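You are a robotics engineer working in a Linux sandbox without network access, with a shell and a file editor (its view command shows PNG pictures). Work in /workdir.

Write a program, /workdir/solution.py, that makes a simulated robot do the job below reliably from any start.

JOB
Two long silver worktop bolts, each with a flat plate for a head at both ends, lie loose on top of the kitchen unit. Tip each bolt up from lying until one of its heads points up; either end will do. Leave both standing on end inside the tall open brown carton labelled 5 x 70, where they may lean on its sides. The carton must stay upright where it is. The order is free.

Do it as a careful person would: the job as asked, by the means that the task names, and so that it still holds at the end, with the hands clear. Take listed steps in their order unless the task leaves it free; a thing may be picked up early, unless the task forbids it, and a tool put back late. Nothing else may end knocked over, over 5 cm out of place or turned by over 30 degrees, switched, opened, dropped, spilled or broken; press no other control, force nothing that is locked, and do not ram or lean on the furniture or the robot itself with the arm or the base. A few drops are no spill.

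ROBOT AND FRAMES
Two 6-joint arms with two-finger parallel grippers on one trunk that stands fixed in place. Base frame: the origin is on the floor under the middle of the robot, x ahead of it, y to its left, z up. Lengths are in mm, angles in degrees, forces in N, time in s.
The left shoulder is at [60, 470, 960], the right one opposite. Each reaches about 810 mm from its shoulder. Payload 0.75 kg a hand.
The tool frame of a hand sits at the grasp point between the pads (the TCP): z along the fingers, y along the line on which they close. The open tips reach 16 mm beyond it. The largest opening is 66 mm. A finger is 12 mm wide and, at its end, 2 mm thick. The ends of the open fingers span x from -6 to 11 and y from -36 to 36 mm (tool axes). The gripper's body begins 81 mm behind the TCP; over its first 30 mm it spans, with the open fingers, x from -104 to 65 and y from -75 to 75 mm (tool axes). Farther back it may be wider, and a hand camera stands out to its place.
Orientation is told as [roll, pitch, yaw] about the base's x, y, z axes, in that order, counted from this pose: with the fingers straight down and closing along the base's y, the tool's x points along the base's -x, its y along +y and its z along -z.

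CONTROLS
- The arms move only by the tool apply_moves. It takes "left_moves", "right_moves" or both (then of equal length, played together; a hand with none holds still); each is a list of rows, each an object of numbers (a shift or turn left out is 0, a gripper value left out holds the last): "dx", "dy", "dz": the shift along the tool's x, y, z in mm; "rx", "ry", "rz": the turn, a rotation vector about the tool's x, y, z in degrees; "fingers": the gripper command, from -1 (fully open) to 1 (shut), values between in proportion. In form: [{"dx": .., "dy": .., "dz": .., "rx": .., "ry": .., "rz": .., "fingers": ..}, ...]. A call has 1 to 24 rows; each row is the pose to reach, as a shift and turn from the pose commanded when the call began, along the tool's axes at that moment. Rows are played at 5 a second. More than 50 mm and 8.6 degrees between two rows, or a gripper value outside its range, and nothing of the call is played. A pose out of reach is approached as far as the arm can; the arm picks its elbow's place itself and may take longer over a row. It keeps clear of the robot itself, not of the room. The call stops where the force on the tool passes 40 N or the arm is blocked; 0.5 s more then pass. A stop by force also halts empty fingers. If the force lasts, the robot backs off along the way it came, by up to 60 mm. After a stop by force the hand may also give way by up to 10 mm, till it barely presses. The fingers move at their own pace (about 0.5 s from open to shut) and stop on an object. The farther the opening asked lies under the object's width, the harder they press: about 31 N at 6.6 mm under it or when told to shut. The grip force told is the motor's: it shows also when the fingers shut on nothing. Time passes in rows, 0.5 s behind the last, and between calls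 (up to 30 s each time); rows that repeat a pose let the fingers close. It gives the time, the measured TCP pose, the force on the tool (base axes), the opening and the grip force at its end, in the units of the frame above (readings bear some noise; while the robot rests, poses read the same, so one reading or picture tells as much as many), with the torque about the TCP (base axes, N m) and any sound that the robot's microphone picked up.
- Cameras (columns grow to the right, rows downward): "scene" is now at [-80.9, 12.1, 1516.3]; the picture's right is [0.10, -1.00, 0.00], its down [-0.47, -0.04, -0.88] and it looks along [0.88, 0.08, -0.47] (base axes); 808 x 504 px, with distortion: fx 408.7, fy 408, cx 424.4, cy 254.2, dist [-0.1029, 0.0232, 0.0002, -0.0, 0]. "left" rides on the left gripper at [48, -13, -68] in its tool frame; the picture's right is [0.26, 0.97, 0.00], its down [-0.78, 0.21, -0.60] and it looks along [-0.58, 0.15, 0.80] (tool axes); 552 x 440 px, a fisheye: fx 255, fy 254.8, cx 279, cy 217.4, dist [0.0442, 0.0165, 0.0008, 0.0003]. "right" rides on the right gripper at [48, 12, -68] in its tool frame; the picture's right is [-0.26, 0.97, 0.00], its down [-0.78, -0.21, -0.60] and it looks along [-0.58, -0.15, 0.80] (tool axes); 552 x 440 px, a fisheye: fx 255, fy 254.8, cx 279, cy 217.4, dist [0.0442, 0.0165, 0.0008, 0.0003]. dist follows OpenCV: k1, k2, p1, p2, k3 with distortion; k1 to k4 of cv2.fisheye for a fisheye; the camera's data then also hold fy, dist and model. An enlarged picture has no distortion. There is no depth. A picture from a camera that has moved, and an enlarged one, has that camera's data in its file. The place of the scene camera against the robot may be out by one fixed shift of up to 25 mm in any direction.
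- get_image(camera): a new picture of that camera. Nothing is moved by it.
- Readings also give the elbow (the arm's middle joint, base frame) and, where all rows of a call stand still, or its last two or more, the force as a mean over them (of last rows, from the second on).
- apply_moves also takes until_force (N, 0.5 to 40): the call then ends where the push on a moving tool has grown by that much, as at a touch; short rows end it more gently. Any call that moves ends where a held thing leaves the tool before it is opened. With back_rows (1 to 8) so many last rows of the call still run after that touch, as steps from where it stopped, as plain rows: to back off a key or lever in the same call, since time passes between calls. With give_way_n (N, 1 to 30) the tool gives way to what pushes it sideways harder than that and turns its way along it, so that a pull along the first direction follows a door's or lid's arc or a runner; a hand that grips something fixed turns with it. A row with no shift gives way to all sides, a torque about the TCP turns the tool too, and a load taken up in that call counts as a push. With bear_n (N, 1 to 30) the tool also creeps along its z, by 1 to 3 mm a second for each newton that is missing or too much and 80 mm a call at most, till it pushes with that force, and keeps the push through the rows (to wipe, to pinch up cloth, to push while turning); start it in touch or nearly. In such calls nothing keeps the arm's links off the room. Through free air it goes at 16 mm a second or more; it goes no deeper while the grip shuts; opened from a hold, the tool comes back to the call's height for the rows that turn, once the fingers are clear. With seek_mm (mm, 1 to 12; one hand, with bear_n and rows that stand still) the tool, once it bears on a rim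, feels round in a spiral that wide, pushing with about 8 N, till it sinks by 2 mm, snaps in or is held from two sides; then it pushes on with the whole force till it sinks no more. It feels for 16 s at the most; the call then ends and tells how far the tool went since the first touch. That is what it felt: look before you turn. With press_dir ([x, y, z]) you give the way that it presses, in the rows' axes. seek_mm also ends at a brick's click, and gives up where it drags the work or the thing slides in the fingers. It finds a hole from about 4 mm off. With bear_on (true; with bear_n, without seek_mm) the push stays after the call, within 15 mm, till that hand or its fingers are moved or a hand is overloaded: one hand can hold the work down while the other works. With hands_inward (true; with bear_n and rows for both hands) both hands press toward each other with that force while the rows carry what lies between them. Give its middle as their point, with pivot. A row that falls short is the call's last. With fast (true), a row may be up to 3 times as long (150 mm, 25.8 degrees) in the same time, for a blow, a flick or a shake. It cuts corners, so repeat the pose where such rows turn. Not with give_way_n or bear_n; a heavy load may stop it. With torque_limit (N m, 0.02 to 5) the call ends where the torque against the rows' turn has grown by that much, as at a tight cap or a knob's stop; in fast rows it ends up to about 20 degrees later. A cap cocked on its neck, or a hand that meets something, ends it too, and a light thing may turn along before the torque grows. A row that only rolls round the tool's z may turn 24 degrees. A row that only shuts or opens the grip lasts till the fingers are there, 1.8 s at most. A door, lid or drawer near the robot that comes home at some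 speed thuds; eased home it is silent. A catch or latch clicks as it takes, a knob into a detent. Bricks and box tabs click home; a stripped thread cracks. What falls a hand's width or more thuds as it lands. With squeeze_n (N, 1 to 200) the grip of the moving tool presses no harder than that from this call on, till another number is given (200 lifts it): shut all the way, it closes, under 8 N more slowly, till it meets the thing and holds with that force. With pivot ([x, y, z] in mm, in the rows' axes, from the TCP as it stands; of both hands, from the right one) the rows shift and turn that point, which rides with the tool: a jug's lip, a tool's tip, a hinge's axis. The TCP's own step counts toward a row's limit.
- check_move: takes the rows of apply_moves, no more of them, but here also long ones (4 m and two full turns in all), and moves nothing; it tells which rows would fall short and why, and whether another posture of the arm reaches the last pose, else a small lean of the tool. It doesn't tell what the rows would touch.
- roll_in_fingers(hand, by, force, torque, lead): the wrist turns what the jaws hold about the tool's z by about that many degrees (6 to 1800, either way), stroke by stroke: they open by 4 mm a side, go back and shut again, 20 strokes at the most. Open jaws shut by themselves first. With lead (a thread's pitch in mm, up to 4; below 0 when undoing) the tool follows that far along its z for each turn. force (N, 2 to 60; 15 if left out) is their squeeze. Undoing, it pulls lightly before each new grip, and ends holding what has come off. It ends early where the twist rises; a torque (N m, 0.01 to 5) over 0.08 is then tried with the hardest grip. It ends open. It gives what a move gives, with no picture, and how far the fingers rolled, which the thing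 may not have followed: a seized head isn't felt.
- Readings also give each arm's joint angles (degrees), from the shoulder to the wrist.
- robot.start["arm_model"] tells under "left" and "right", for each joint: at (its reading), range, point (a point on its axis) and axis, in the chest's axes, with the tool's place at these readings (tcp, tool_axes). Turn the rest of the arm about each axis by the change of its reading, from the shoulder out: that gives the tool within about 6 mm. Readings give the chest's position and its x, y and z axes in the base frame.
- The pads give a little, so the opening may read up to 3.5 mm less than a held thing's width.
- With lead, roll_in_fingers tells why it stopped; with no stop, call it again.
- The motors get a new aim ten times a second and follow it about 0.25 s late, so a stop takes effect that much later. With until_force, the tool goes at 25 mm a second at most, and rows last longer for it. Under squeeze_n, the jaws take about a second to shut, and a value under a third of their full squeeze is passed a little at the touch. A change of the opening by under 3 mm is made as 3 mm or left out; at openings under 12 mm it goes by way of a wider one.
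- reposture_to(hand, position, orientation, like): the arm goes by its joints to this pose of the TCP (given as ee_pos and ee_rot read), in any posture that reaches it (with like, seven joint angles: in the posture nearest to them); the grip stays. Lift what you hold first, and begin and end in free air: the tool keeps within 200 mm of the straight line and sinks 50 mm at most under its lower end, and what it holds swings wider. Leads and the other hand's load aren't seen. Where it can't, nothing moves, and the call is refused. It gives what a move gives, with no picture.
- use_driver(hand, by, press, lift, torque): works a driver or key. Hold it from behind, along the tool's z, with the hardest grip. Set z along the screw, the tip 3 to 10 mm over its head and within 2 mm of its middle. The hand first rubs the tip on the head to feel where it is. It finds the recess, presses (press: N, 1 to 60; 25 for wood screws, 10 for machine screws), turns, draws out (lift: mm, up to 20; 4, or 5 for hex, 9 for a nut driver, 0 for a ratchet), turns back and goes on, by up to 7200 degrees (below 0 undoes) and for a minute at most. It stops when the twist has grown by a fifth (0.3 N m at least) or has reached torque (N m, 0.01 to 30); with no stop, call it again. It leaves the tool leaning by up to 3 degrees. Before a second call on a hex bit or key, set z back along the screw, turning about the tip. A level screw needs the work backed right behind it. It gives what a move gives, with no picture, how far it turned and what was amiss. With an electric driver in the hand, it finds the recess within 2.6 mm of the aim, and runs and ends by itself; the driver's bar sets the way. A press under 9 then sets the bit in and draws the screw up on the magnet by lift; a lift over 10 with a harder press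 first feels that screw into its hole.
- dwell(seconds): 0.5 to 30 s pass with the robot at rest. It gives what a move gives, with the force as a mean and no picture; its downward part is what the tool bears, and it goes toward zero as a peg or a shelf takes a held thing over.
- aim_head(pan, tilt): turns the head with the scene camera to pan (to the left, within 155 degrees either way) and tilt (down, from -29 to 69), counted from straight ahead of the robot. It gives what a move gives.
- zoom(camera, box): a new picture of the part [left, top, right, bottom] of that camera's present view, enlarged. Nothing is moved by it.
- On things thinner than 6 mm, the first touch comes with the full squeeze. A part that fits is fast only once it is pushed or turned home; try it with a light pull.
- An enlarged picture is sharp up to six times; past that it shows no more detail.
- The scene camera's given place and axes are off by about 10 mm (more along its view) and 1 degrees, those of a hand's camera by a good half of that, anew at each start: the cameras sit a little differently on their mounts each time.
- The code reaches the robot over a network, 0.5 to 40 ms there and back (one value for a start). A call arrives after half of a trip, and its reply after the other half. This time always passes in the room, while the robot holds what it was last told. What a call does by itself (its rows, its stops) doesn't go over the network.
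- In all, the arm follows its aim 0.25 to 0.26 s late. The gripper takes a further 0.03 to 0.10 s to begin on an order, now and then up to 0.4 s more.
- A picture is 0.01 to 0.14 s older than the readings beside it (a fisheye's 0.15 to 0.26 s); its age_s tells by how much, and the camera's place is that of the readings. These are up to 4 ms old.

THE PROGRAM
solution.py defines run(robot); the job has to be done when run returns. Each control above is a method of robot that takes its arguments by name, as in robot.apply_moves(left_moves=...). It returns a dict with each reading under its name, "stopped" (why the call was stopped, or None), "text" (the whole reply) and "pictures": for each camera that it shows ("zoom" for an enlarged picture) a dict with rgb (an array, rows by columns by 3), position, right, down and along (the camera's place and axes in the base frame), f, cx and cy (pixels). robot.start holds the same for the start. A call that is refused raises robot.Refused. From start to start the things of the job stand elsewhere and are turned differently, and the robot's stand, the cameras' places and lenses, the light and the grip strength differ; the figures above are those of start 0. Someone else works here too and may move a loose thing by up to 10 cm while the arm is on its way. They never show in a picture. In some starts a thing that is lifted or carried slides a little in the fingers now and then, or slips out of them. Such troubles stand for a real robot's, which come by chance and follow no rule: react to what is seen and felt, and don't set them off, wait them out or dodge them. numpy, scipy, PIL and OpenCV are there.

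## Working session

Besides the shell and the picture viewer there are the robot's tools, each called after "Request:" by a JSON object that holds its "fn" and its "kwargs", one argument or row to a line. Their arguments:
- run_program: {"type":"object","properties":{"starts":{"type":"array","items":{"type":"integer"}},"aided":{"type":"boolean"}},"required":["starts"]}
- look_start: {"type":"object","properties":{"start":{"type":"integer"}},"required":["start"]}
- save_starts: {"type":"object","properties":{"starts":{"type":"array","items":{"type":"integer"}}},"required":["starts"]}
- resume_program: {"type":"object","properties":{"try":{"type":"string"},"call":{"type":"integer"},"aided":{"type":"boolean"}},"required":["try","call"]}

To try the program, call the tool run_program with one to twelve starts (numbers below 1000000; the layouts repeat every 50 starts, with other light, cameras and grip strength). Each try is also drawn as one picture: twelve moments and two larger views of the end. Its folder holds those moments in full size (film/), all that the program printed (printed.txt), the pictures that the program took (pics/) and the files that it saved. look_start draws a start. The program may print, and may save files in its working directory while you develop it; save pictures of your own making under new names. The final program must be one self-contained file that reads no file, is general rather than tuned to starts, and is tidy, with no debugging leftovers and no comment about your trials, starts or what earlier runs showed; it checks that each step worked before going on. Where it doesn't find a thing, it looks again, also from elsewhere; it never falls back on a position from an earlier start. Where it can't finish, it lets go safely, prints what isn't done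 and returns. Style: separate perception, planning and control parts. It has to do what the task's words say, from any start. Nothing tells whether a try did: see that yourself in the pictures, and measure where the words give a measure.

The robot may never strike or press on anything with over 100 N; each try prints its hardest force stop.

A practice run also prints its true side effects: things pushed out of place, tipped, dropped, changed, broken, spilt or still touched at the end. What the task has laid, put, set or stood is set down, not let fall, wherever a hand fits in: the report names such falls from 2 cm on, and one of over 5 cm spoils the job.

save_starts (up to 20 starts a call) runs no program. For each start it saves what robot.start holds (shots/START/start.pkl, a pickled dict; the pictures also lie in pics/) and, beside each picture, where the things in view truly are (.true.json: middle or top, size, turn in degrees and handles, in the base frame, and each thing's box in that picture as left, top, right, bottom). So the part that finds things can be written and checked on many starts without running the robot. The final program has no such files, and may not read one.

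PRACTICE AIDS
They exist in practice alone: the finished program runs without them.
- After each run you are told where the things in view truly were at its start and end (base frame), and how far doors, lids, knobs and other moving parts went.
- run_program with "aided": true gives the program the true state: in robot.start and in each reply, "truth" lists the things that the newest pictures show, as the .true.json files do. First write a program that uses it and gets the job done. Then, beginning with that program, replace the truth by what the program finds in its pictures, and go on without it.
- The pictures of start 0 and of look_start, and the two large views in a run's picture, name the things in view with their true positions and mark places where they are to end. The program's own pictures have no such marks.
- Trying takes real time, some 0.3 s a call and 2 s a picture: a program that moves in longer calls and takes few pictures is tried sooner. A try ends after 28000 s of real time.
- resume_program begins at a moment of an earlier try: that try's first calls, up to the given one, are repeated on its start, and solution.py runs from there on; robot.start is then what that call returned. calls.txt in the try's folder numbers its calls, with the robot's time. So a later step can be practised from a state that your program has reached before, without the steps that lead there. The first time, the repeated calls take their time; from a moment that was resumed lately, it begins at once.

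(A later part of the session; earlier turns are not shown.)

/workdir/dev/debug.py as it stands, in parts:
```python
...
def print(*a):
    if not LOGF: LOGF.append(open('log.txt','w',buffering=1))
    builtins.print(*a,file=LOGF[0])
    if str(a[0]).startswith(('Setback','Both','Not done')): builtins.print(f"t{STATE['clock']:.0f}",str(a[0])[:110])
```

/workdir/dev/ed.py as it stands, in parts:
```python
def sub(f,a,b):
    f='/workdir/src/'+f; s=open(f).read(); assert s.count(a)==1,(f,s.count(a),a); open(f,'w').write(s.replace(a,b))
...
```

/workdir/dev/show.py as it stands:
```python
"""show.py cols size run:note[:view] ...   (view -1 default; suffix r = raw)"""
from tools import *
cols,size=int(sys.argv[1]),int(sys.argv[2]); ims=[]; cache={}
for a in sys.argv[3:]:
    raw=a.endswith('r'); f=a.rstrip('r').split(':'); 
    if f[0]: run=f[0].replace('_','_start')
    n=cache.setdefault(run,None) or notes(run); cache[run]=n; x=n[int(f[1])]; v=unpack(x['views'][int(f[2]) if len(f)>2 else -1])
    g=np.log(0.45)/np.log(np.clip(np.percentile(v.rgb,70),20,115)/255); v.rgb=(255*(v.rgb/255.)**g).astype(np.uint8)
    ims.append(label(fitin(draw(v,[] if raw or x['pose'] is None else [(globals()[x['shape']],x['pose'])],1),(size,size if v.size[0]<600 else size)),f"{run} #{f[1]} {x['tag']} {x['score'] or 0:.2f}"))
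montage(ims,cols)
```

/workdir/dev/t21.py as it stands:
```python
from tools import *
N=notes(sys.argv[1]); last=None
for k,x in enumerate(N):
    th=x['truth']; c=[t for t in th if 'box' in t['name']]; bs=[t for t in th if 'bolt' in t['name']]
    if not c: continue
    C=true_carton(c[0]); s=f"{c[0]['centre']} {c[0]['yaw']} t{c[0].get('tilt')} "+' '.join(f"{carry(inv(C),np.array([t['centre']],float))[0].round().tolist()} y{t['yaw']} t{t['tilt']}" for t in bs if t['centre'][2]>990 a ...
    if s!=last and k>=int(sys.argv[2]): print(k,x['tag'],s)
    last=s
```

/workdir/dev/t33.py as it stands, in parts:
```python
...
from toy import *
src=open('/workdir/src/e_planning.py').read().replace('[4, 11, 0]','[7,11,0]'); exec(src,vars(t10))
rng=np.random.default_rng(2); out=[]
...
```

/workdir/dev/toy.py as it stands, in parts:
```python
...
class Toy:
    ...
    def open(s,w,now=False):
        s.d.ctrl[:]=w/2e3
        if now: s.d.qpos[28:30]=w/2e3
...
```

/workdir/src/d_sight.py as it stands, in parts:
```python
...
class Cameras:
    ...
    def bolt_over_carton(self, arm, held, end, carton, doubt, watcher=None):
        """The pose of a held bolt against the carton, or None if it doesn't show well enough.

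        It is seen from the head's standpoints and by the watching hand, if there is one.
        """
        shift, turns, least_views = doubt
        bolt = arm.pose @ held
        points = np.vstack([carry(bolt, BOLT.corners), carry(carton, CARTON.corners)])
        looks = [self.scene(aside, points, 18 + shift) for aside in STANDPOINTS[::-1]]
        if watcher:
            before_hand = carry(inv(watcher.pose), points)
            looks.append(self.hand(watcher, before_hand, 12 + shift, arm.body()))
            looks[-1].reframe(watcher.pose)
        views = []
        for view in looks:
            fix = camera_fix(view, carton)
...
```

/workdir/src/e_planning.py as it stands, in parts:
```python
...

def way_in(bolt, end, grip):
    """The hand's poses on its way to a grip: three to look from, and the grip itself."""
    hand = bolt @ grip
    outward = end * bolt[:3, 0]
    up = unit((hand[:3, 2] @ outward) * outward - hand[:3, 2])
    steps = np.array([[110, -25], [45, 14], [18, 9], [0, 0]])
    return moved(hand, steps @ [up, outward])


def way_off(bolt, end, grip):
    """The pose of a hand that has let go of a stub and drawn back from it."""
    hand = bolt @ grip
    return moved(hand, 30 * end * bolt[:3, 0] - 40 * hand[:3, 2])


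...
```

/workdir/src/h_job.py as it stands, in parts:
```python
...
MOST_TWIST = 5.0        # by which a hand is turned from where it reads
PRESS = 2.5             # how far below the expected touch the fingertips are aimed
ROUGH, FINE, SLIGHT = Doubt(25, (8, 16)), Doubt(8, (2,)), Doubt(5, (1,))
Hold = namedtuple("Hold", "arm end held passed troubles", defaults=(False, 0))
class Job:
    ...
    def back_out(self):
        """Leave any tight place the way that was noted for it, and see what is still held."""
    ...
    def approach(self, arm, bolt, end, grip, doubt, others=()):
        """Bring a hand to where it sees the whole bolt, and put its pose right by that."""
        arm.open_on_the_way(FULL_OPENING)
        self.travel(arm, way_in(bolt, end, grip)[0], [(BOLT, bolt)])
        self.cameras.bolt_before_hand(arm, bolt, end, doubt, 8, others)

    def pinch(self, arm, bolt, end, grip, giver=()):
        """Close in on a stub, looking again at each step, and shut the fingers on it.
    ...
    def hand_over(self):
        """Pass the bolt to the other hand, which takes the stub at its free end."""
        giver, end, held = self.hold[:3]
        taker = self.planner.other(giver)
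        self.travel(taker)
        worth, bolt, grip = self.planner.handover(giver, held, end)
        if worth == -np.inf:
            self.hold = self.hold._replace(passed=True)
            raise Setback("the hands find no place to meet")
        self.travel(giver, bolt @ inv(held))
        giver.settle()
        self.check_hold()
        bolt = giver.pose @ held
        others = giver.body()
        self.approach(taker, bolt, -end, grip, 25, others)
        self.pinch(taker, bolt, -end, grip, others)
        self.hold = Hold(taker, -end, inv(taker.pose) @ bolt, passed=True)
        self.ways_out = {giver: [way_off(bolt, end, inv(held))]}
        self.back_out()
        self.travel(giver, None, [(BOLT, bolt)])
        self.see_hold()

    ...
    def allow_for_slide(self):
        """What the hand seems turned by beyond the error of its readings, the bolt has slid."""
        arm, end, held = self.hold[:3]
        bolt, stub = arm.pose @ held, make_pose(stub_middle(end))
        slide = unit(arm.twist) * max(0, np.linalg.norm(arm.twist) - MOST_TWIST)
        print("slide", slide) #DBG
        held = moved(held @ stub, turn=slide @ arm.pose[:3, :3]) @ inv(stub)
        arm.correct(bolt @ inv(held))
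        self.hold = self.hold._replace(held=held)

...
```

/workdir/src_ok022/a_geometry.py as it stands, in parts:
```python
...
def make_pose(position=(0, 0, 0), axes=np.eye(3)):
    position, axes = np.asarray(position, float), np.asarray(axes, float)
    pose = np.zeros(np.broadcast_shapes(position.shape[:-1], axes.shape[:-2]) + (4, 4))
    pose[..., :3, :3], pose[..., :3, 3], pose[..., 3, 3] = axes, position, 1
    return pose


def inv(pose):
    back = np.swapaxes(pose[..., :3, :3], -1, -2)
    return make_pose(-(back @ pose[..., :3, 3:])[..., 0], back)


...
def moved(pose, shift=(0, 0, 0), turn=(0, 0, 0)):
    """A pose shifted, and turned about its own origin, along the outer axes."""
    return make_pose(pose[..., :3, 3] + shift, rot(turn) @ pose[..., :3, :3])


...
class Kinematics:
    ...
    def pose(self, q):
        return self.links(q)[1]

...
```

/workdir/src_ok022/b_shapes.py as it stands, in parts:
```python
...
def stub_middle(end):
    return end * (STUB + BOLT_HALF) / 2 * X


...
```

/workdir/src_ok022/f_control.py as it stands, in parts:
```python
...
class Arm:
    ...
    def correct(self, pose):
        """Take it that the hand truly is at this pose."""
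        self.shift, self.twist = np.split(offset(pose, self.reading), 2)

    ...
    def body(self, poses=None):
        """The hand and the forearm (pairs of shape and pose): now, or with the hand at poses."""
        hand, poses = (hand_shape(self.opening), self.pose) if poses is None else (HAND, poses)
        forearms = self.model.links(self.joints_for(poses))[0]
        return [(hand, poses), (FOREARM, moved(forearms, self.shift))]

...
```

```bash
cd /workdir/dev && sed -n 96,135p ../runs/024_start118/log.txt | cut -c1-150 && python show.py 3 560 024_118:63:0 :64:0 :65:0 :66:0 :67:0 :68:0 && python t21.py 024_start118 0 | sed -n 1,200p | tail -60 | cut -c1-200
```

```text
#54 c161 t243 before hand 0.65 n354 [-10.1   3.2  -0.1  -1.3  -2.9  -3.8]
#55 c163 t247 still lying 0.73 n179 
#56 c166 t249 before hand 0.60 n201 [ 2.1 -1.1 -0.6  0.5 -0.1 -0.5]
#57 c172 t255 before hand 0.63 n192 [ 0.6  0.4  0.   0.4 -0.4 -0. ]
#58 c176 t259 before hand 0.69 n182 [-0.4 -0.3  0.3  0.3 -0.1  0.1]
pinch miss: out, up, aside [-1.9  2.4  1.2] 
#59 c182 t265 before hand 0.65 n192 [ 0.7 -0.4 -0.5  0.2  0.   0.2]
#60 c186 t269 before hand 0.69 n188 [-0.2  0.4 -1.2  0.   1.1 -0.1]
pinch miss: out, up, aside [ 1.6 -0.  -3.8] 
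opening 5.0
#61 c190 t274 in hand 0.80 n161 [ 2.9 -1.   0.4 -0.5  0.   0.8]
held [ 0.7  0.2  0.5 -0.3 -5.8  0.6]
deliver right -inf -1.51
#62 c197 t295 in hand 0.55 n159 [-0.1 -0.8  0.9  7.7  0.1  1.6]
held [ 0.8 -2.1  1.3  7.4 -5.9 -0.9]
#63 c200 t301 before hand 0.73 n352 [  3.9  23.4  11.2 -14.4   4.7  -2.4]
#64 c203 t305 before hand 0.69 n187 [ 8.1 11.9  3.4 -1.8  1.7  0.1]
#65 c209 t311 before hand 0.72 n180 [ 3.8 10.7  0.8 -1.2  0.9 -0.6]
#66 c215 t318 before hand 0.77 n159 [ 3.5 11.1 -1.7 -0.1  0.8  0.1]
pinch miss: out, up, aside [-0.1 -7.5 -5.2] 
#67 c221 t324 before hand 0.61 n163 [-1.1 -6.7 -4.4  0.8  1.2 -2.5]
#68 c227 t330 before hand 0.66 n181 [ 1.4 -0.3  6.2  0.5  1.  -0.2]
pinch miss: out, up, aside [ 2.7  9.4 -1.7] 
Setback: the fingers did not get hold of the stub.
#69 c230 t335 carton again 0.85 n181 [-0.   0.   0.   0.4 -0.5 -0. ]
deliver right -inf -1.39
#70 c233 t343 in hand 0.63 n163 [-0.1 -1.5 -0.4  9.9  0.   1.9]
held [ 0.4 -2.1 -0.   9.6 -5.8 -1.3]
#71 c236 t350 before hand 0.67 n336 [  4.3   6.5 -18.9 -12.9  -2.2  -2.1]
#72 c239 t354 before hand 0.67 n193 [ 1.6  6.1 -1.9 -1.   1.9  0.7]
#73 c245 t360 before hand 0.72 n183 [ 0.8  8.8 -1.  -0.7  1.4 -0.5]
#74 c251 t366 before hand 0.79 n170 [ 0.2  3.8 -1.4 -0.5  0.9 -1. ]
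pinch miss: out, up, aside [-0.4 -2.7 -4.2] 
opening 5.0
#75 c258 t380 in hand 0.78 n153 [-0.3 -3.4  0.1 -4.   0.  -0.7]
held [-0.2 -0.7 -2.8  4.7  1.2  0.4]
deliver left -0.33 -inf
#76 c261 t389 in hand 0.79 n149 [-0.3 -0.2  0.1 -0.5  0.1 -0.5]
held [ 0.1 -0.6 -2.4  5.4  1.3  0.1]
#77 c267 t395 register 0.83 n183 
0 carton [429.0, 25.0, 1047.0] 157.0 t0 
10 in hand [429.0, 25.0, 1047.0] 157.0 t0 [66.0, -46.0, 256.0] y63.0 t90
11 register [429.0, 25.0, 1047.0] 157.0 t0 [66.0, -46.0, 256.0] y60.0 t90
15 in hand [429.0, 25.0, 1047.0] 157.0 t0 [-2.0, -1.0, 235.0] y-58.0 t89
16 register [429.0, 25.0, 1047.0] 157.0 t0 [-1.0, -3.0, 238.0] y-63.0 t89
20 in hand [429.0, 25.0, 1047.0] 157.0 t0 [-3.0, 1.0, 236.0] y-21.0 t90
21 register [429.0, 25.0, 1047.0] 157.0 t0 [-2.0, 1.0, 237.0] y-18.0 t90
25 register [429.0, 25.0, 1047.0] 157.0 t0 [-1.0, -1.0, 166.0] y-62.0 t89
29 register [429.0, 25.0, 1047.0] 157.0 t0 [-13.0, 1.0, 76.0] y-75.0 t84
33 peek [429.0, 25.0, 1047.0] 157.0 t0 [-16.0, 5.0, 76.0] y-77.0 t79
62 in hand [429.0, 25.0, 1047.0] 157.0 t0 [-32.0, 87.0, 258.0] y-126.0 t57 [-16.0, 5.0, 76.0] y-77.0 t79
63 before hand [429.0, 25.0, 1047.0] 157.0 t0 [-32.0, 88.0, 256.0] y-126.0 t57 [-16.0, 5.0, 76.0] y-77.0 t79
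66 before hand [429.0, 25.0, 1047.0] 157.0 t0 [-32.0, 88.0, 256.0] y-126.0 t55 [-16.0, 5.0, 76.0] y-77.0 t79
67 before hand [429.0, 25.0, 1047.0] 157.0 t0 [-25.0, 87.0, 257.0] y-120.0 t57 [-16.0, 5.0, 76.0] y-77.0 t79
68 before hand [429.0, 25.0, 1047.0] 157.0 t0 [-26.0, 88.0, 257.0] y-120.0 t57 [-16.0, 5.0, 76.0] y-77.0 t79
69 carton again [429.0, 25.0, 1047.0] 157.0 t0 [-25.0, 88.0, 258.0] y-120.0 t58 [-16.0, 5.0, 76.0] y-77.0 t79
70 in hand [429.0, 25.0, 1047.0] 157.0 t0 [-26.0, 88.0, 258.0] y-120.0 t58 [-16.0, 5.0, 76.0] y-77.0 t79
72 before hand [429.0, 25.0, 1047.0] 157.0 t0 [-26.0, 88.0, 258.0] y-120.0 t57 [-16.0, 5.0, 76.0] y-77.0 t79
73 before hand [429.0, 25.0, 1047.0] 157.0 t0 [-26.0, 88.0, 259.0] y-120.0 t57 [-16.0, 5.0, 76.0] y-77.0 t79
74 before hand [429.0, 25.0, 1047.0] 157.0 t0 [-26.0, 89.0, 258.0] y-120.0 t57 [-16.0, 5.0, 76.0] y-77.0 t79
75 in hand [429.0, 25.0, 1047.0] 157.0 t0 [-24.0, 95.0, 259.0] y-121.0 t54 [-16.0, 5.0, 76.0] y-77.0 t79
76 in hand [429.0, 25.0, 1047.0] 157.0 t0 [125.0, -14.0, 238.0] y-52.0 t101 [-16.0, 5.0, 76.0] y-77.0 t79
77 register [429.0, 25.0, 1047.0] 157.0 t0 [125.0, -14.0, 239.0] y-54.0 t101 [-16.0, 5.0, 76.0] y-77.0 t79
81 in hand [429.0, 25.0, 1047.0] 157.0 t0 [11.0, -9.0, 238.0] y147.0 t89 [-16.0, 5.0, 76.0] y-77.0 t79
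82 register [429.0, 25.0, 1047.0] 157.0 t0 [11.0, -9.0, 237.0] y137.0 t89 [-16.0, 5.0, 76.0] y-77.0 t79
86 in hand [429.0, 25.0, 1047.0] 157.0 t0 [13.0, -3.0, 240.0] y-103.0 t90 [-16.0, 5.0, 76.0] y-77.0 t79
87 register [429.0, 25.0, 1047.0] 157.0 t0 [12.0, -2.0, 239.0] y-63.0 t90 [-16.0, 5.0, 76.0] y-77.0 t79
91 register [429.0, 25.0, 1047.0] 157.0 t0 [12.0, -2.0, 172.0] y24.0 t90 [-16.0, 5.0, 76.0] y-77.0 t79
95 register [429.0, 25.0, 1047.0] 157.0 t0 [16.0, -10.0, 76.0] y28.0 t90 [-16.0, 6.0, 76.0] y-77.0 t79
99 peek [429.0, 25.0, 1047.0] 157.0 t0 [13.0, -11.0, 76.0] y-67.0 t90 [-16.0, 6.0, 76.0] y-77.0 t79
```

View /workdir/dbg/m.png

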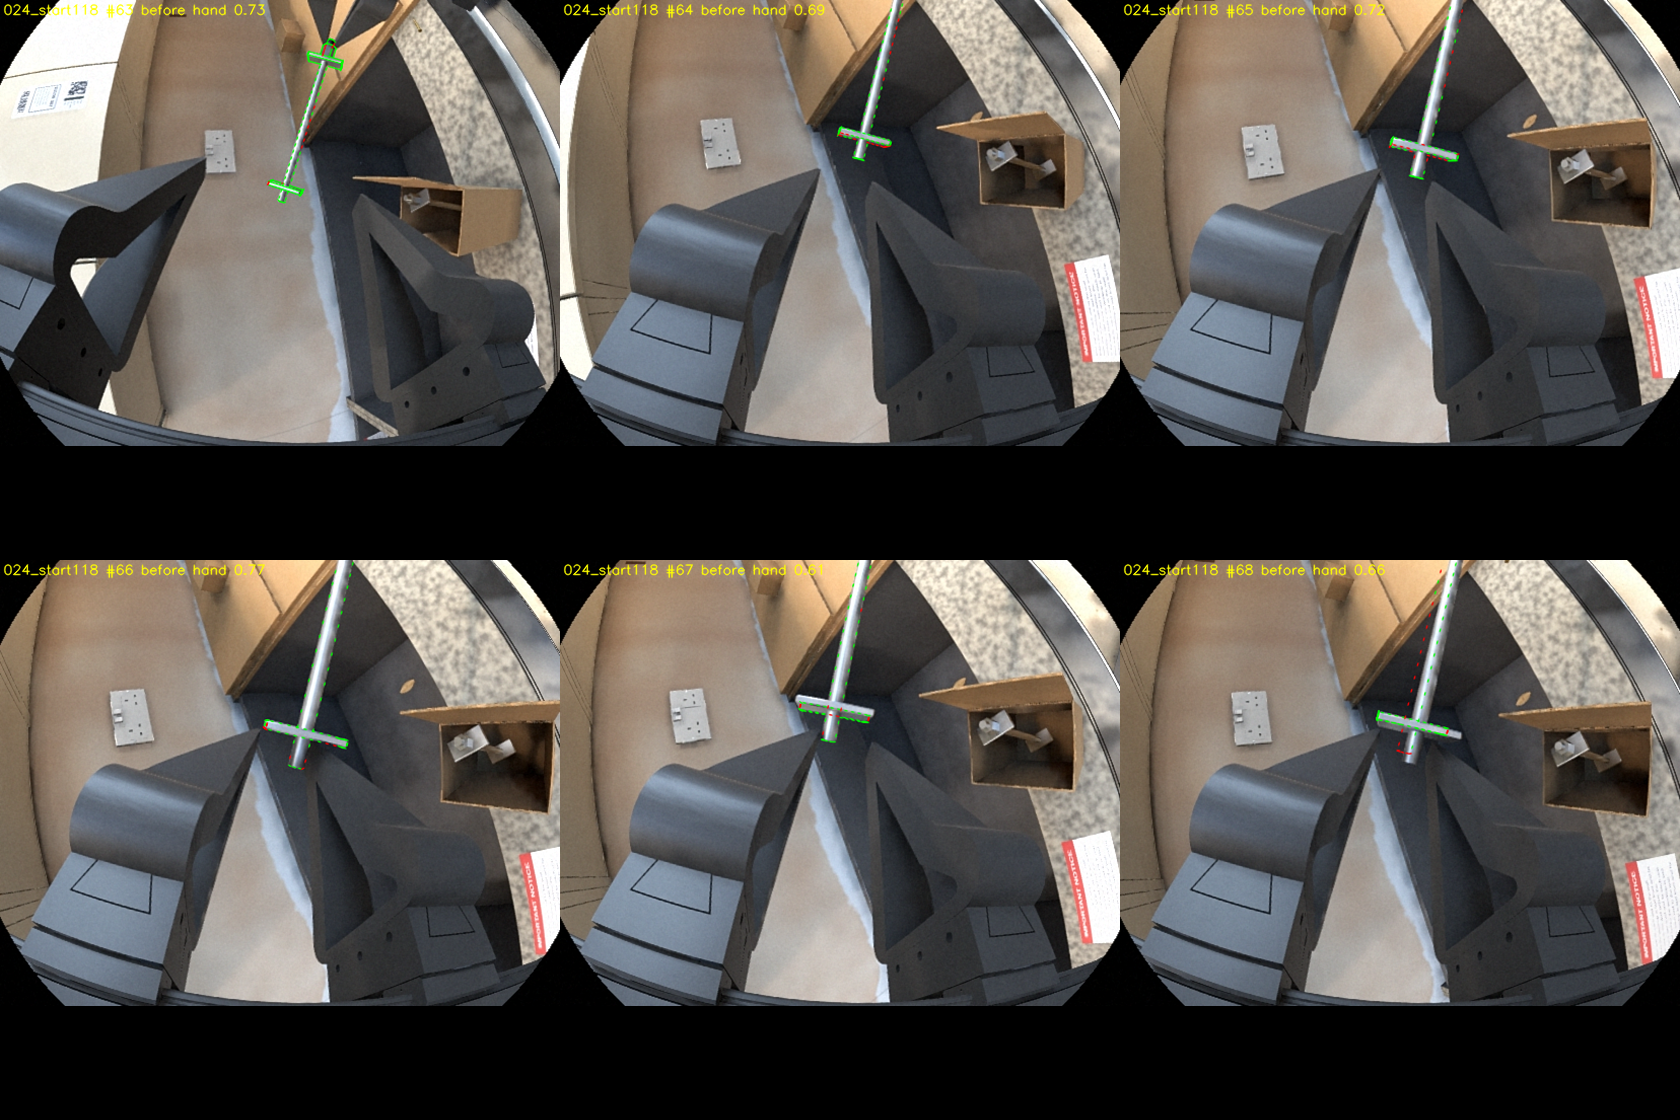

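```bash
cd /workdir && python - <<'EOF'
import glob,re
for f in sorted(glob.glob('runs/02[1-4]_*/log.txt')):
    L=open(f).read().splitlines(); on=False; out=[]
    for l in L:
        if l.startswith('deliver'):
            a,b=map(float,l.split()[2:4]); on=a<b; out=[]
        elif on and 'before hand' in l: out.append(re.sub(r'\s+',' ',l[l.index('['):]))
        elif on and l.startswith('pinch miss'): out.append('MISS'+l[l.index('['):].strip())
        elif on and (l.startswith('opening') or l.startswith('Setback')):
            v=[o if o.startswith('MISS') else o for o in out]
            first=[float(x) for x in v[0].strip('[] ').split()] if v else []
            rest=' '.join(o if o.startswith('MISS') else '(%s)'%','.join(str(round(float(x))) for x in o.strip('[] ').split()[:3]) for o in v[1:])
            print(f[5:17],[round(x) for x in first],rest,l[:20]); on=False
EOF
cut -c1-100 /tmp/t10.txt | grep -v mount | tail -54; grep -c "NO \|no clear" /tmp/t10.txt
```

```text
021_start11/ [8, 1, -5, -1, -1, 0] (2,-1,-4) (1,1,0) (1,1,1) MISS[ 0.3 -5.6 -2.7] opening 4.8
021_start53/ []  Setback: the bolt ha
021_start53/ []  Setback: there is no
021_start53/ []  Setback: there is no
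021_start53/ []  Setback: there is no
021_start53/ []  Setback: there is no
021_start53/ []  Setback: there is no
021_start53/ []  Setback: there is no
021_start53/ []  Setback: there is no
021_start56/ [12, 9, 8, -2, 1, -3] (-3,0,-1) (1,0,0) (0,0,0) MISS[-0.2 -2.9 -1. ] opening 5.0
022_start53/ [0, 6, -6, -4, 4, -5] (-5,1,1) (0,4,1) (1,2,0) MISS[ 0.3 -1.9 -2.9] opening 5.2
022_start60/ []  Setback: the bolt ha
022_start60/ [-3, 9, -24, -2, 1, 0] (0,3,0) (1,2,-1) (0,1,0) MISS[-1.7 -2.4 -1. ] opening 5.0
022_start62/ [-6, -4, -37, 3, -3, 4] (0,-1,-2) (1,0,-4) (0,-1,-1) MISS[ 0.3 -4.2  0.5] opening 5.1
023_start100 [-14, -11, -1, 7, 2, 4] (2,-12,2) Setback: the bolt is
023_start100 []  Setback: the bolt ha
023_start100 [7, 5, 27, -1, 0, -3] (3,1,-2) (0,1,0) (2,1,-1) MISS[-0.3 -2.5  1. ] opening 4.9
023_start101 [-3, 1, -4, 6, 0, 0] (0,-2,0) (0,-2,0) (1,-2,1) MISS[-0.4 -3.8  5. ] (0,2,0) (0,-2,0) MISS[-0.2 -0.9  1.4] opening 5.1
023_start102 [-9, 2, -2, 1, -1, 0] (1,-1,1) (2,0,-2) (3,-1,1) MISS[-0.1 -1.4 -0.3] opening 4.8
023_start103 [-6, 17, 4, -2, -1, 2] (-5,-2,-2) (0,-1,-1) (0,-1,0) MISS[-1.7 -2.6  0.6] opening 4.8
023_start110 [-4, 7, -22, -2, -2, 0] (-1,2,-2) (-1,1,-1) (0,2,0) MISS[-3.  -6.3 -1.6] opening 4.8
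024_start100 [-4, -11, -23, -6, -2, -1] (2,0,-4) (-1,2,-1) (-1,2,-1) MISS[-3.8 -2.1 -2.1] opening 4.9
024_start106 [5, 8, 7, -10, 1, -5] (-1,9,2) (0,6,0) (0,5,-1) MISS[-1.3 -3.  -3.9] opening 4.8
024_start114 [-5, -6, -6, -2, 0, 7] (5,3,2) (3,2,0) (1,0,0) MISS[-0.4 -1.8  0.7] opening 5.1
024_start118 [4, 23, 11, -14, 5, -2] (8,12,3) (4,11,1) (4,11,-2) MISS[-0.1 -7.5 -5.2] (-1,-7,-4) (1,0,6) MISS[ 2.7  9.4 -1.7] Setback: the fingers
024_start118 [4, 6, -19, -13, -2, -2] (2,6,-2) (1,9,-1) (0,4,-1) MISS[-0.4 -2.7 -4.2] opening 5.0
0 [490.  13.] 133
     l-1 -0.45 (2.1s) lift[-11.  24.] r36 lean25 own -0.09 oth -inf foot[-14, 5, 2] slant9 room12/50
     r-1 -1.24 (11.4s) lift[22.  0.] r87 lean25 own -inf oth -1.24 HAND -0.81 [0.0, -50.0, 270.0] ro
1 [ 394. -149.] -75
     r+1 -0.06 (2.8s) lift[-9.  0.] r72 lean25 own -0.06 oth -1.38 foot[9, 5, 3] slant0 room13/500~ 
     l+1 -0.47 (13.1s) lift[13.  0.] r58 lean25 own -0.47 oth -1.19 foot[-19, 0, 3] slant17 room9/5 
2 [ 371. -193.] -65
     r-1 -0.06 (2.3s) lift[-17.   0.] r38 lean25 own -0.06 oth -1.45 foot[8, 3, 3] slant0 room14/500
     l+1 -1.30 (11.6s) lift[15.  0.] r73 lean25 own -1.62 oth -1.30 HAND -0.23 [0.0, 50.0, 90.0] rol
3 [374.  52.] 159
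     l-1 -0.06 (2.0s) lift[13. 10.] r32 lean25 own -0.06 oth -inf foot[8, 1, 3] slant0 room16/500 si
     r-1 -2.07 (10.8s) lift[-4.  0.] r81 lean25 own -inf oth -1.66 HAND -0.64 [-45.0, -100.0, 90.0] 
4 [430. -33.] -69
     r-1 -0.06 (2.4s) lift[  6. -12.] r34 lean25 own -0.06 oth -1.34 foot[9, 5, 3] slant0 room12/500
     l+1 -0.32 (10.8s) lift[21.  0.] r69 lean25 own -0.32 oth -1.33 foot[-20, -1, 3] slant0 room10/7
5 [ 435. -134.] -127
     r-1 -0.16 (2.3s) lift[-12.   0.] r57 lean25 own -0.16 oth -1.38 foot[-12, 5, 3] slant0 room12/5
     l-1 -0.99 (11.3s) lift[9. 0.] r79 lean20 own -0.84 oth -1.35 foot[12, 0, 11] slant17 room7/5 si
6 [400. -70.] 115
     l-1 -0.15 (1.8s) lift[27.  0.] r32 lean25 own -0.15 oth -1.41 foot[-13, 5, 3] slant9 room12/500
     r-1 -1.17 (8.6s) lift[8. 0.] r37 lean25 own -1.82 oth -1.17 HAND -0.30 [0.0, 150.0, 90.0] roll5
7 [478.  -1.] 87
     r-1 -0.24 (1.8s) lift[18.  0.] r57 lean25 own -0.24 oth -1.33 foot[-16, 4, 3] slant17 room13/50
     l+1 -0.36 (7.8s) lift[-18.   0.] r47 lean25 own -0.36 oth -1.55 foot[19, 0, 3] slant17 room13/1
8 [412.  22.] -90
     l+1 -0.07 (3.5s) lift[-15.   0.] r42 lean25 own -0.07 oth -1.10 foot[15, 5, 1] slant0 room13/50
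     r+1 -0.21 (19.1s) lift[-2.  0.] r83 lean25 own -0.21 oth -1.08 foot[-15, 1, 2] slant9 room10/7~
9 [ 440. -104.] -111
     r+1 -0.16 (2.2s) lift[9. 0.] r54 lean25 own -0.16 oth -1.24 foot[-9, 5, 3] slant0 room12/500~ s
     l+1 -1.26 (11.4s) lift[-2.  0.] r81 lean25 own -0.90 oth -1.17 foot[7, 1, 9] slant17 room7/3~ s
10 [385.   8.] 44
     r+1 -0.06 (2.7s) lift[12.  0.] r52 lean25 own -0.06 oth -inf foot[11, 5, 3] slant0 room12/500~ 
     l-1 -1.12 (8.4s) lift[-6.  0.] r54 lean25 own -inf oth -1.12 HAND -0.60 [-45.0, -150.0, 90.0] r
11 [ 393. -229.] 143
     r+1 -1.39 (1.8s) lift[ 12. -12.] r41 lean25 own -1.39 oth -inf foot[15, 4, 3] slant9 room13/500
     l+1 -3.50 (7.5s) lift[-10.   0.] r61 lean15 own -2.18 oth -4.11 foot[8, 1, 7] slant24 room8/-3~
12 [434.  39.] 34
     r+1 -0.15 (1.9s) lift[-8.  0.] r88 lean25 own -0.15 oth -inf foot[10, 5, 3] slant9 room10/500 s
     l+1 -1.20 (8.3s) lift[11.  0.] r37 lean25 own -inf oth -1.20 HAND -0.53 [-45.0, -150.0, 90.0] r
13 [409.  31.] -63
     l+1 -0.09 (2.2s) lift[-0.  0.] r65 lean25 own -0.09 oth -1.15 foot[12, 5, 3] slant0 room12/500~
     r-1 -0.38 (9.9s) lift[ -8. -12.] r37 lean25 own -0.38 oth -1.35 foot[-16, 1, 2] slant17 room11/
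14 [417. -35.] 114
     l+1 -0.51 (1.8s) lift[2. 0.] r40 lean25 own -0.09 oth -1.53 foot[-14, 5, 1] slant9 room12/500 s
     r-1 -1.17 (9.2s) lift[-17.   0.] r41 lean25 own -2.03 oth -1.17 HAND -0.53 [-45.0, 150.0, 90.0]
0
```

```bash
cd /workdir/dev && PYTHONPATH=. python - <<'EOF'
from ed import *
sub('e_planning.py','''def way_in(bolt, end, grip):''','''def turned_about_stub(bolt, end, turn):
    stub = make_pose(stub_middle(end))
    return moved(bolt @ stub, turn=turn) @ inv(stub)


def way_in(bolt, end, grip):''')
sub('h_job.py','''        bolt = giver.pose @ held
        others = giver.body()
        self.approach(taker, bolt, -end, grip, 25, others)
        self.pinch(taker, bolt, -end, grip, others)
        self.hold = Hold(taker, -end, inv(taker.pose) @ bolt, passed=True)
        self.ways_out = {giver: [way_off(bolt, end, inv(held))]}
        self.back_out()
''','''        bolt, others = giver.pose @ held, giver.body()
        away = way_off(bolt, end, inv(held))
        self.approach(taker, bolt, -end, grip, 25, others)
        seen = inv(taker.pose) @ bolt
        bolt = turned_about_stub(bolt, -end, -GIVERS_SHARE * taker.twist)
        taker.correct(bolt @ inv(seen))
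        self.pinch(taker, bolt, -end, grip, others)
        self.hold = Hold(taker, -end, inv(taker.pose) @ bolt, passed=True)
        self.ways_out = {giver: [away]}
        self.back_out()
''')
sub('h_job.py','''        bolt, stub = arm.pose @ held, make_pose(stub_middle(end))
''','''        bolt = arm.pose @ held
''')
sub('h_job.py','''        held = moved(held @ stub, turn=slide @ arm.pose[:3, :3]) @ inv(stub)
''','''        held = turned_about_stub(held, end, slide @ arm.pose[:3, :3])
''')
sub('h_job.py','''PRESS = 2.5 ''','''GIVERS_SHARE = 0.7      # of the turn between two hands that meet, as the bolt may have slid too
PRESS = 2.5 ''')
EOF
cd .. && sed -n 1,100p src/a_geometry.py && ./build.sh; cut -c1-100 /tmp/t10.txt | grep -v mount | tail -45 | cut -c1-60; grep -c "NO \|no clear" /tmp/t10.txt
```

```text
"""Stand two worktop bolts on end in an open carton.

Parts: geometry, perception (edge models fitted to pictures), planning (grips, reach and
clearance), control (the soft arms) and the job itself. Lengths are in mm, angles in degrees,
and a pose is a 4 x 4 matrix.
"""
import itertools
from collections import namedtuple

import cv2
import numpy as np
from numpy.lib.stride_tricks import sliding_window_view
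from scipy.ndimage import binary_opening, gaussian_filter1d
from scipy.spatial import ConvexHull
from scipy.spatial.transform import Rotation


class Setback(Exception):
    """A step did not work out."""


# ======================================================================================
# Geometry
# ======================================================================================

X, Y, Z = np.eye(3)


def unit(v):
    v = np.asarray(v, float)
    return v / np.maximum(np.linalg.norm(v, axis=-1, keepdims=True), 1e-9)


def grid(*values):
    """Every combination of the given values, one to a row."""
    return np.array(list(itertools.product(*values)), float)


def rot(vector):
    """The rotation matrix (or matrices) of a rotation vector in degrees."""
    turns = Rotation.from_rotvec(np.reshape(vector, (-1, 3)), degrees=True)
    return turns.as_matrix().reshape(np.shape(vector) + (3,))


def rotvec(matrix):
    return Rotation.from_matrix(matrix).as_rotvec(degrees=True)


def make_pose(position=(0, 0, 0), axes=np.eye(3)):
    position, axes = np.asarray(position, float), np.asarray(axes, float)
    pose = np.zeros(np.broadcast_shapes(position.shape[:-1], axes.shape[:-2]) + (4, 4))
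    pose[..., :3, :3], pose[..., :3, 3], pose[..., 3, 3] = axes, position, 1
    return pose


def inv(pose):
    back = np.swapaxes(pose[..., :3, :3], -1, -2)
    return make_pose(-(back @ pose[..., :3, 3:])[..., 0], back)


def carry(pose, points):
    """Points of a pose's own frame, in the frame that the pose is given in."""
    return points @ np.swapaxes(pose[..., :3, :3], -1, -2) + pose[..., None, :3, 3]


def moved(pose, shift=(0, 0, 0), turn=(0, 0, 0)):
    """A pose shifted, and turned about its own origin, along the outer axes."""
    return make_pose(pose[..., :3, 3] + shift, rot(turn) @ pose[..., :3, :3])


def offset(pose, start):
    """The shift and turn (six numbers) that take start to pose."""
    return np.r_[pose[:3, 3] - start[:3, 3], rotvec(pose[:3, :3] @ start[:3, :3].T)]


def gap(pose, start):
    """The distance and the angle between two poses."""
    step = offset(pose, start)
    return np.linalg.norm(step[:3]), np.linalg.norm(step[3:])


def blend(start, end, share):
    step = share * offset(end, start)
    return moved(start, step[:3], step[3:])


def heading(vector):
    return np.degrees(np.arctan2(vector[1], vector[0]))


def level(angle):
    """The level unit vector (or vectors) with this heading."""
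    angle = np.radians(angle)
    return np.stack([np.cos(angle), np.sin(angle), 0 * angle], -1)


def upright(pose):
    return make_pose(pose[:3, 3], rot(heading(pose[:3, 0]) * Z))


2 [ 371. -193.] -65
     r-1 -0.06 (2.3s) lift[-17.   0.] r38 lean25 own -0.06 o
     l+1 -1.30 (11.6s) lift[15.  0.] r73 lean25 own -1.62 ot
3 [374.  52.] 159
     l-1 -0.06 (2.0s) lift[13. 10.] r32 lean25 own -0.06 oth
     r-1 -2.07 (10.8s) lift[-4.  0.] r81 lean25 own -inf oth
4 [430. -33.] -69
     r-1 -0.06 (2.4s) lift[  6. -12.] r34 lean25 own -0.06 o
     l+1 -0.32 (10.8s) lift[21.  0.] r69 lean25 own -0.32 ot
5 [ 435. -134.] -127
     r-1 -0.16 (2.3s) lift[-12.   0.] r57 lean25 own -0.16 o
     l-1 -0.99 (11.3s) lift[9. 0.] r79 lean20 own -0.84 oth 
6 [400. -70.] 115
     l-1 -0.15 (1.8s) lift[27.  0.] r32 lean25 own -0.15 oth
     r-1 -1.17 (8.6s) lift[8. 0.] r37 lean25 own -1.82 oth -
7 [478.  -1.] 87
     r-1 -0.24 (1.8s) lift[18.  0.] r57 lean25 own -0.24 oth
     l+1 -0.36 (7.8s) lift[-18.   0.] r47 lean25 own -0.36 o
8 [412.  22.] -90
     l+1 -0.07 (3.5s) lift[-15.   0.] r42 lean25 own -0.07 o
     r+1 -0.21 (19.1s) lift[-2.  0.] r83 lean25 own -0.21 ot
9 [ 440. -104.] -111
     r+1 -0.16 (2.2s) lift[9. 0.] r54 lean25 own -0.16 oth -
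     l+1 -1.26 (11.4s) lift[-2.  0.] r81 lean25 own -0.90 ot
10 [385.   8.] 44
     r+1 -0.06 (2.7s) lift[12.  0.] r52 lean25 own -0.06 oth
     l-1 -1.12 (8.4s) lift[-6.  0.] r54 lean25 own -inf oth 
11 [ 393. -229.] 143
     r+1 -1.39 (1.8s) lift[ 12. -12.] r41 lean25 own -1.39 o
     l+1 -3.50 (7.5s) lift[-10.   0.] r61 lean15 own -2.18 o
12 [434.  39.] 34
     r+1 -0.15 (1.9s) lift[-8.  0.] r88 lean25 own -0.15 oth
     l+1 -1.20 (8.3s) lift[11.  0.] r37 lean25 own -inf oth 
13 [409.  31.] -63
     l+1 -0.09 (2.2s) lift[-0.  0.] r65 lean25 own -0.09 oth
     r-1 -0.38 (9.9s) lift[ -8. -12.] r37 lean25 own -0.38 o
14 [417. -35.] 114
     l+1 -0.51 (1.8s) lift[2. 0.] r40 lean25 own -0.09 oth -
     r-1 -1.17 (9.2s) lift[-17.   0.] r41 lean25 own -2.03 o
15 [370.  13.] -61
     r-1 -0.06 (2.2s) lift[-26.   0.] r103 lean25 own -0.06 
     l+1 -0.55 (11.1s) lift[26. 23.] r40 lean25 own -0.55 ot
16 [441.  49.] -90
     l+1 -0.06 (3.5s) lift[14.  0.] r126 lean25 own -0.06 ot
     r-1 -0.27 (9.8s) lift[5. 0.] r40 lean25 own -0.27 oth -
0
```

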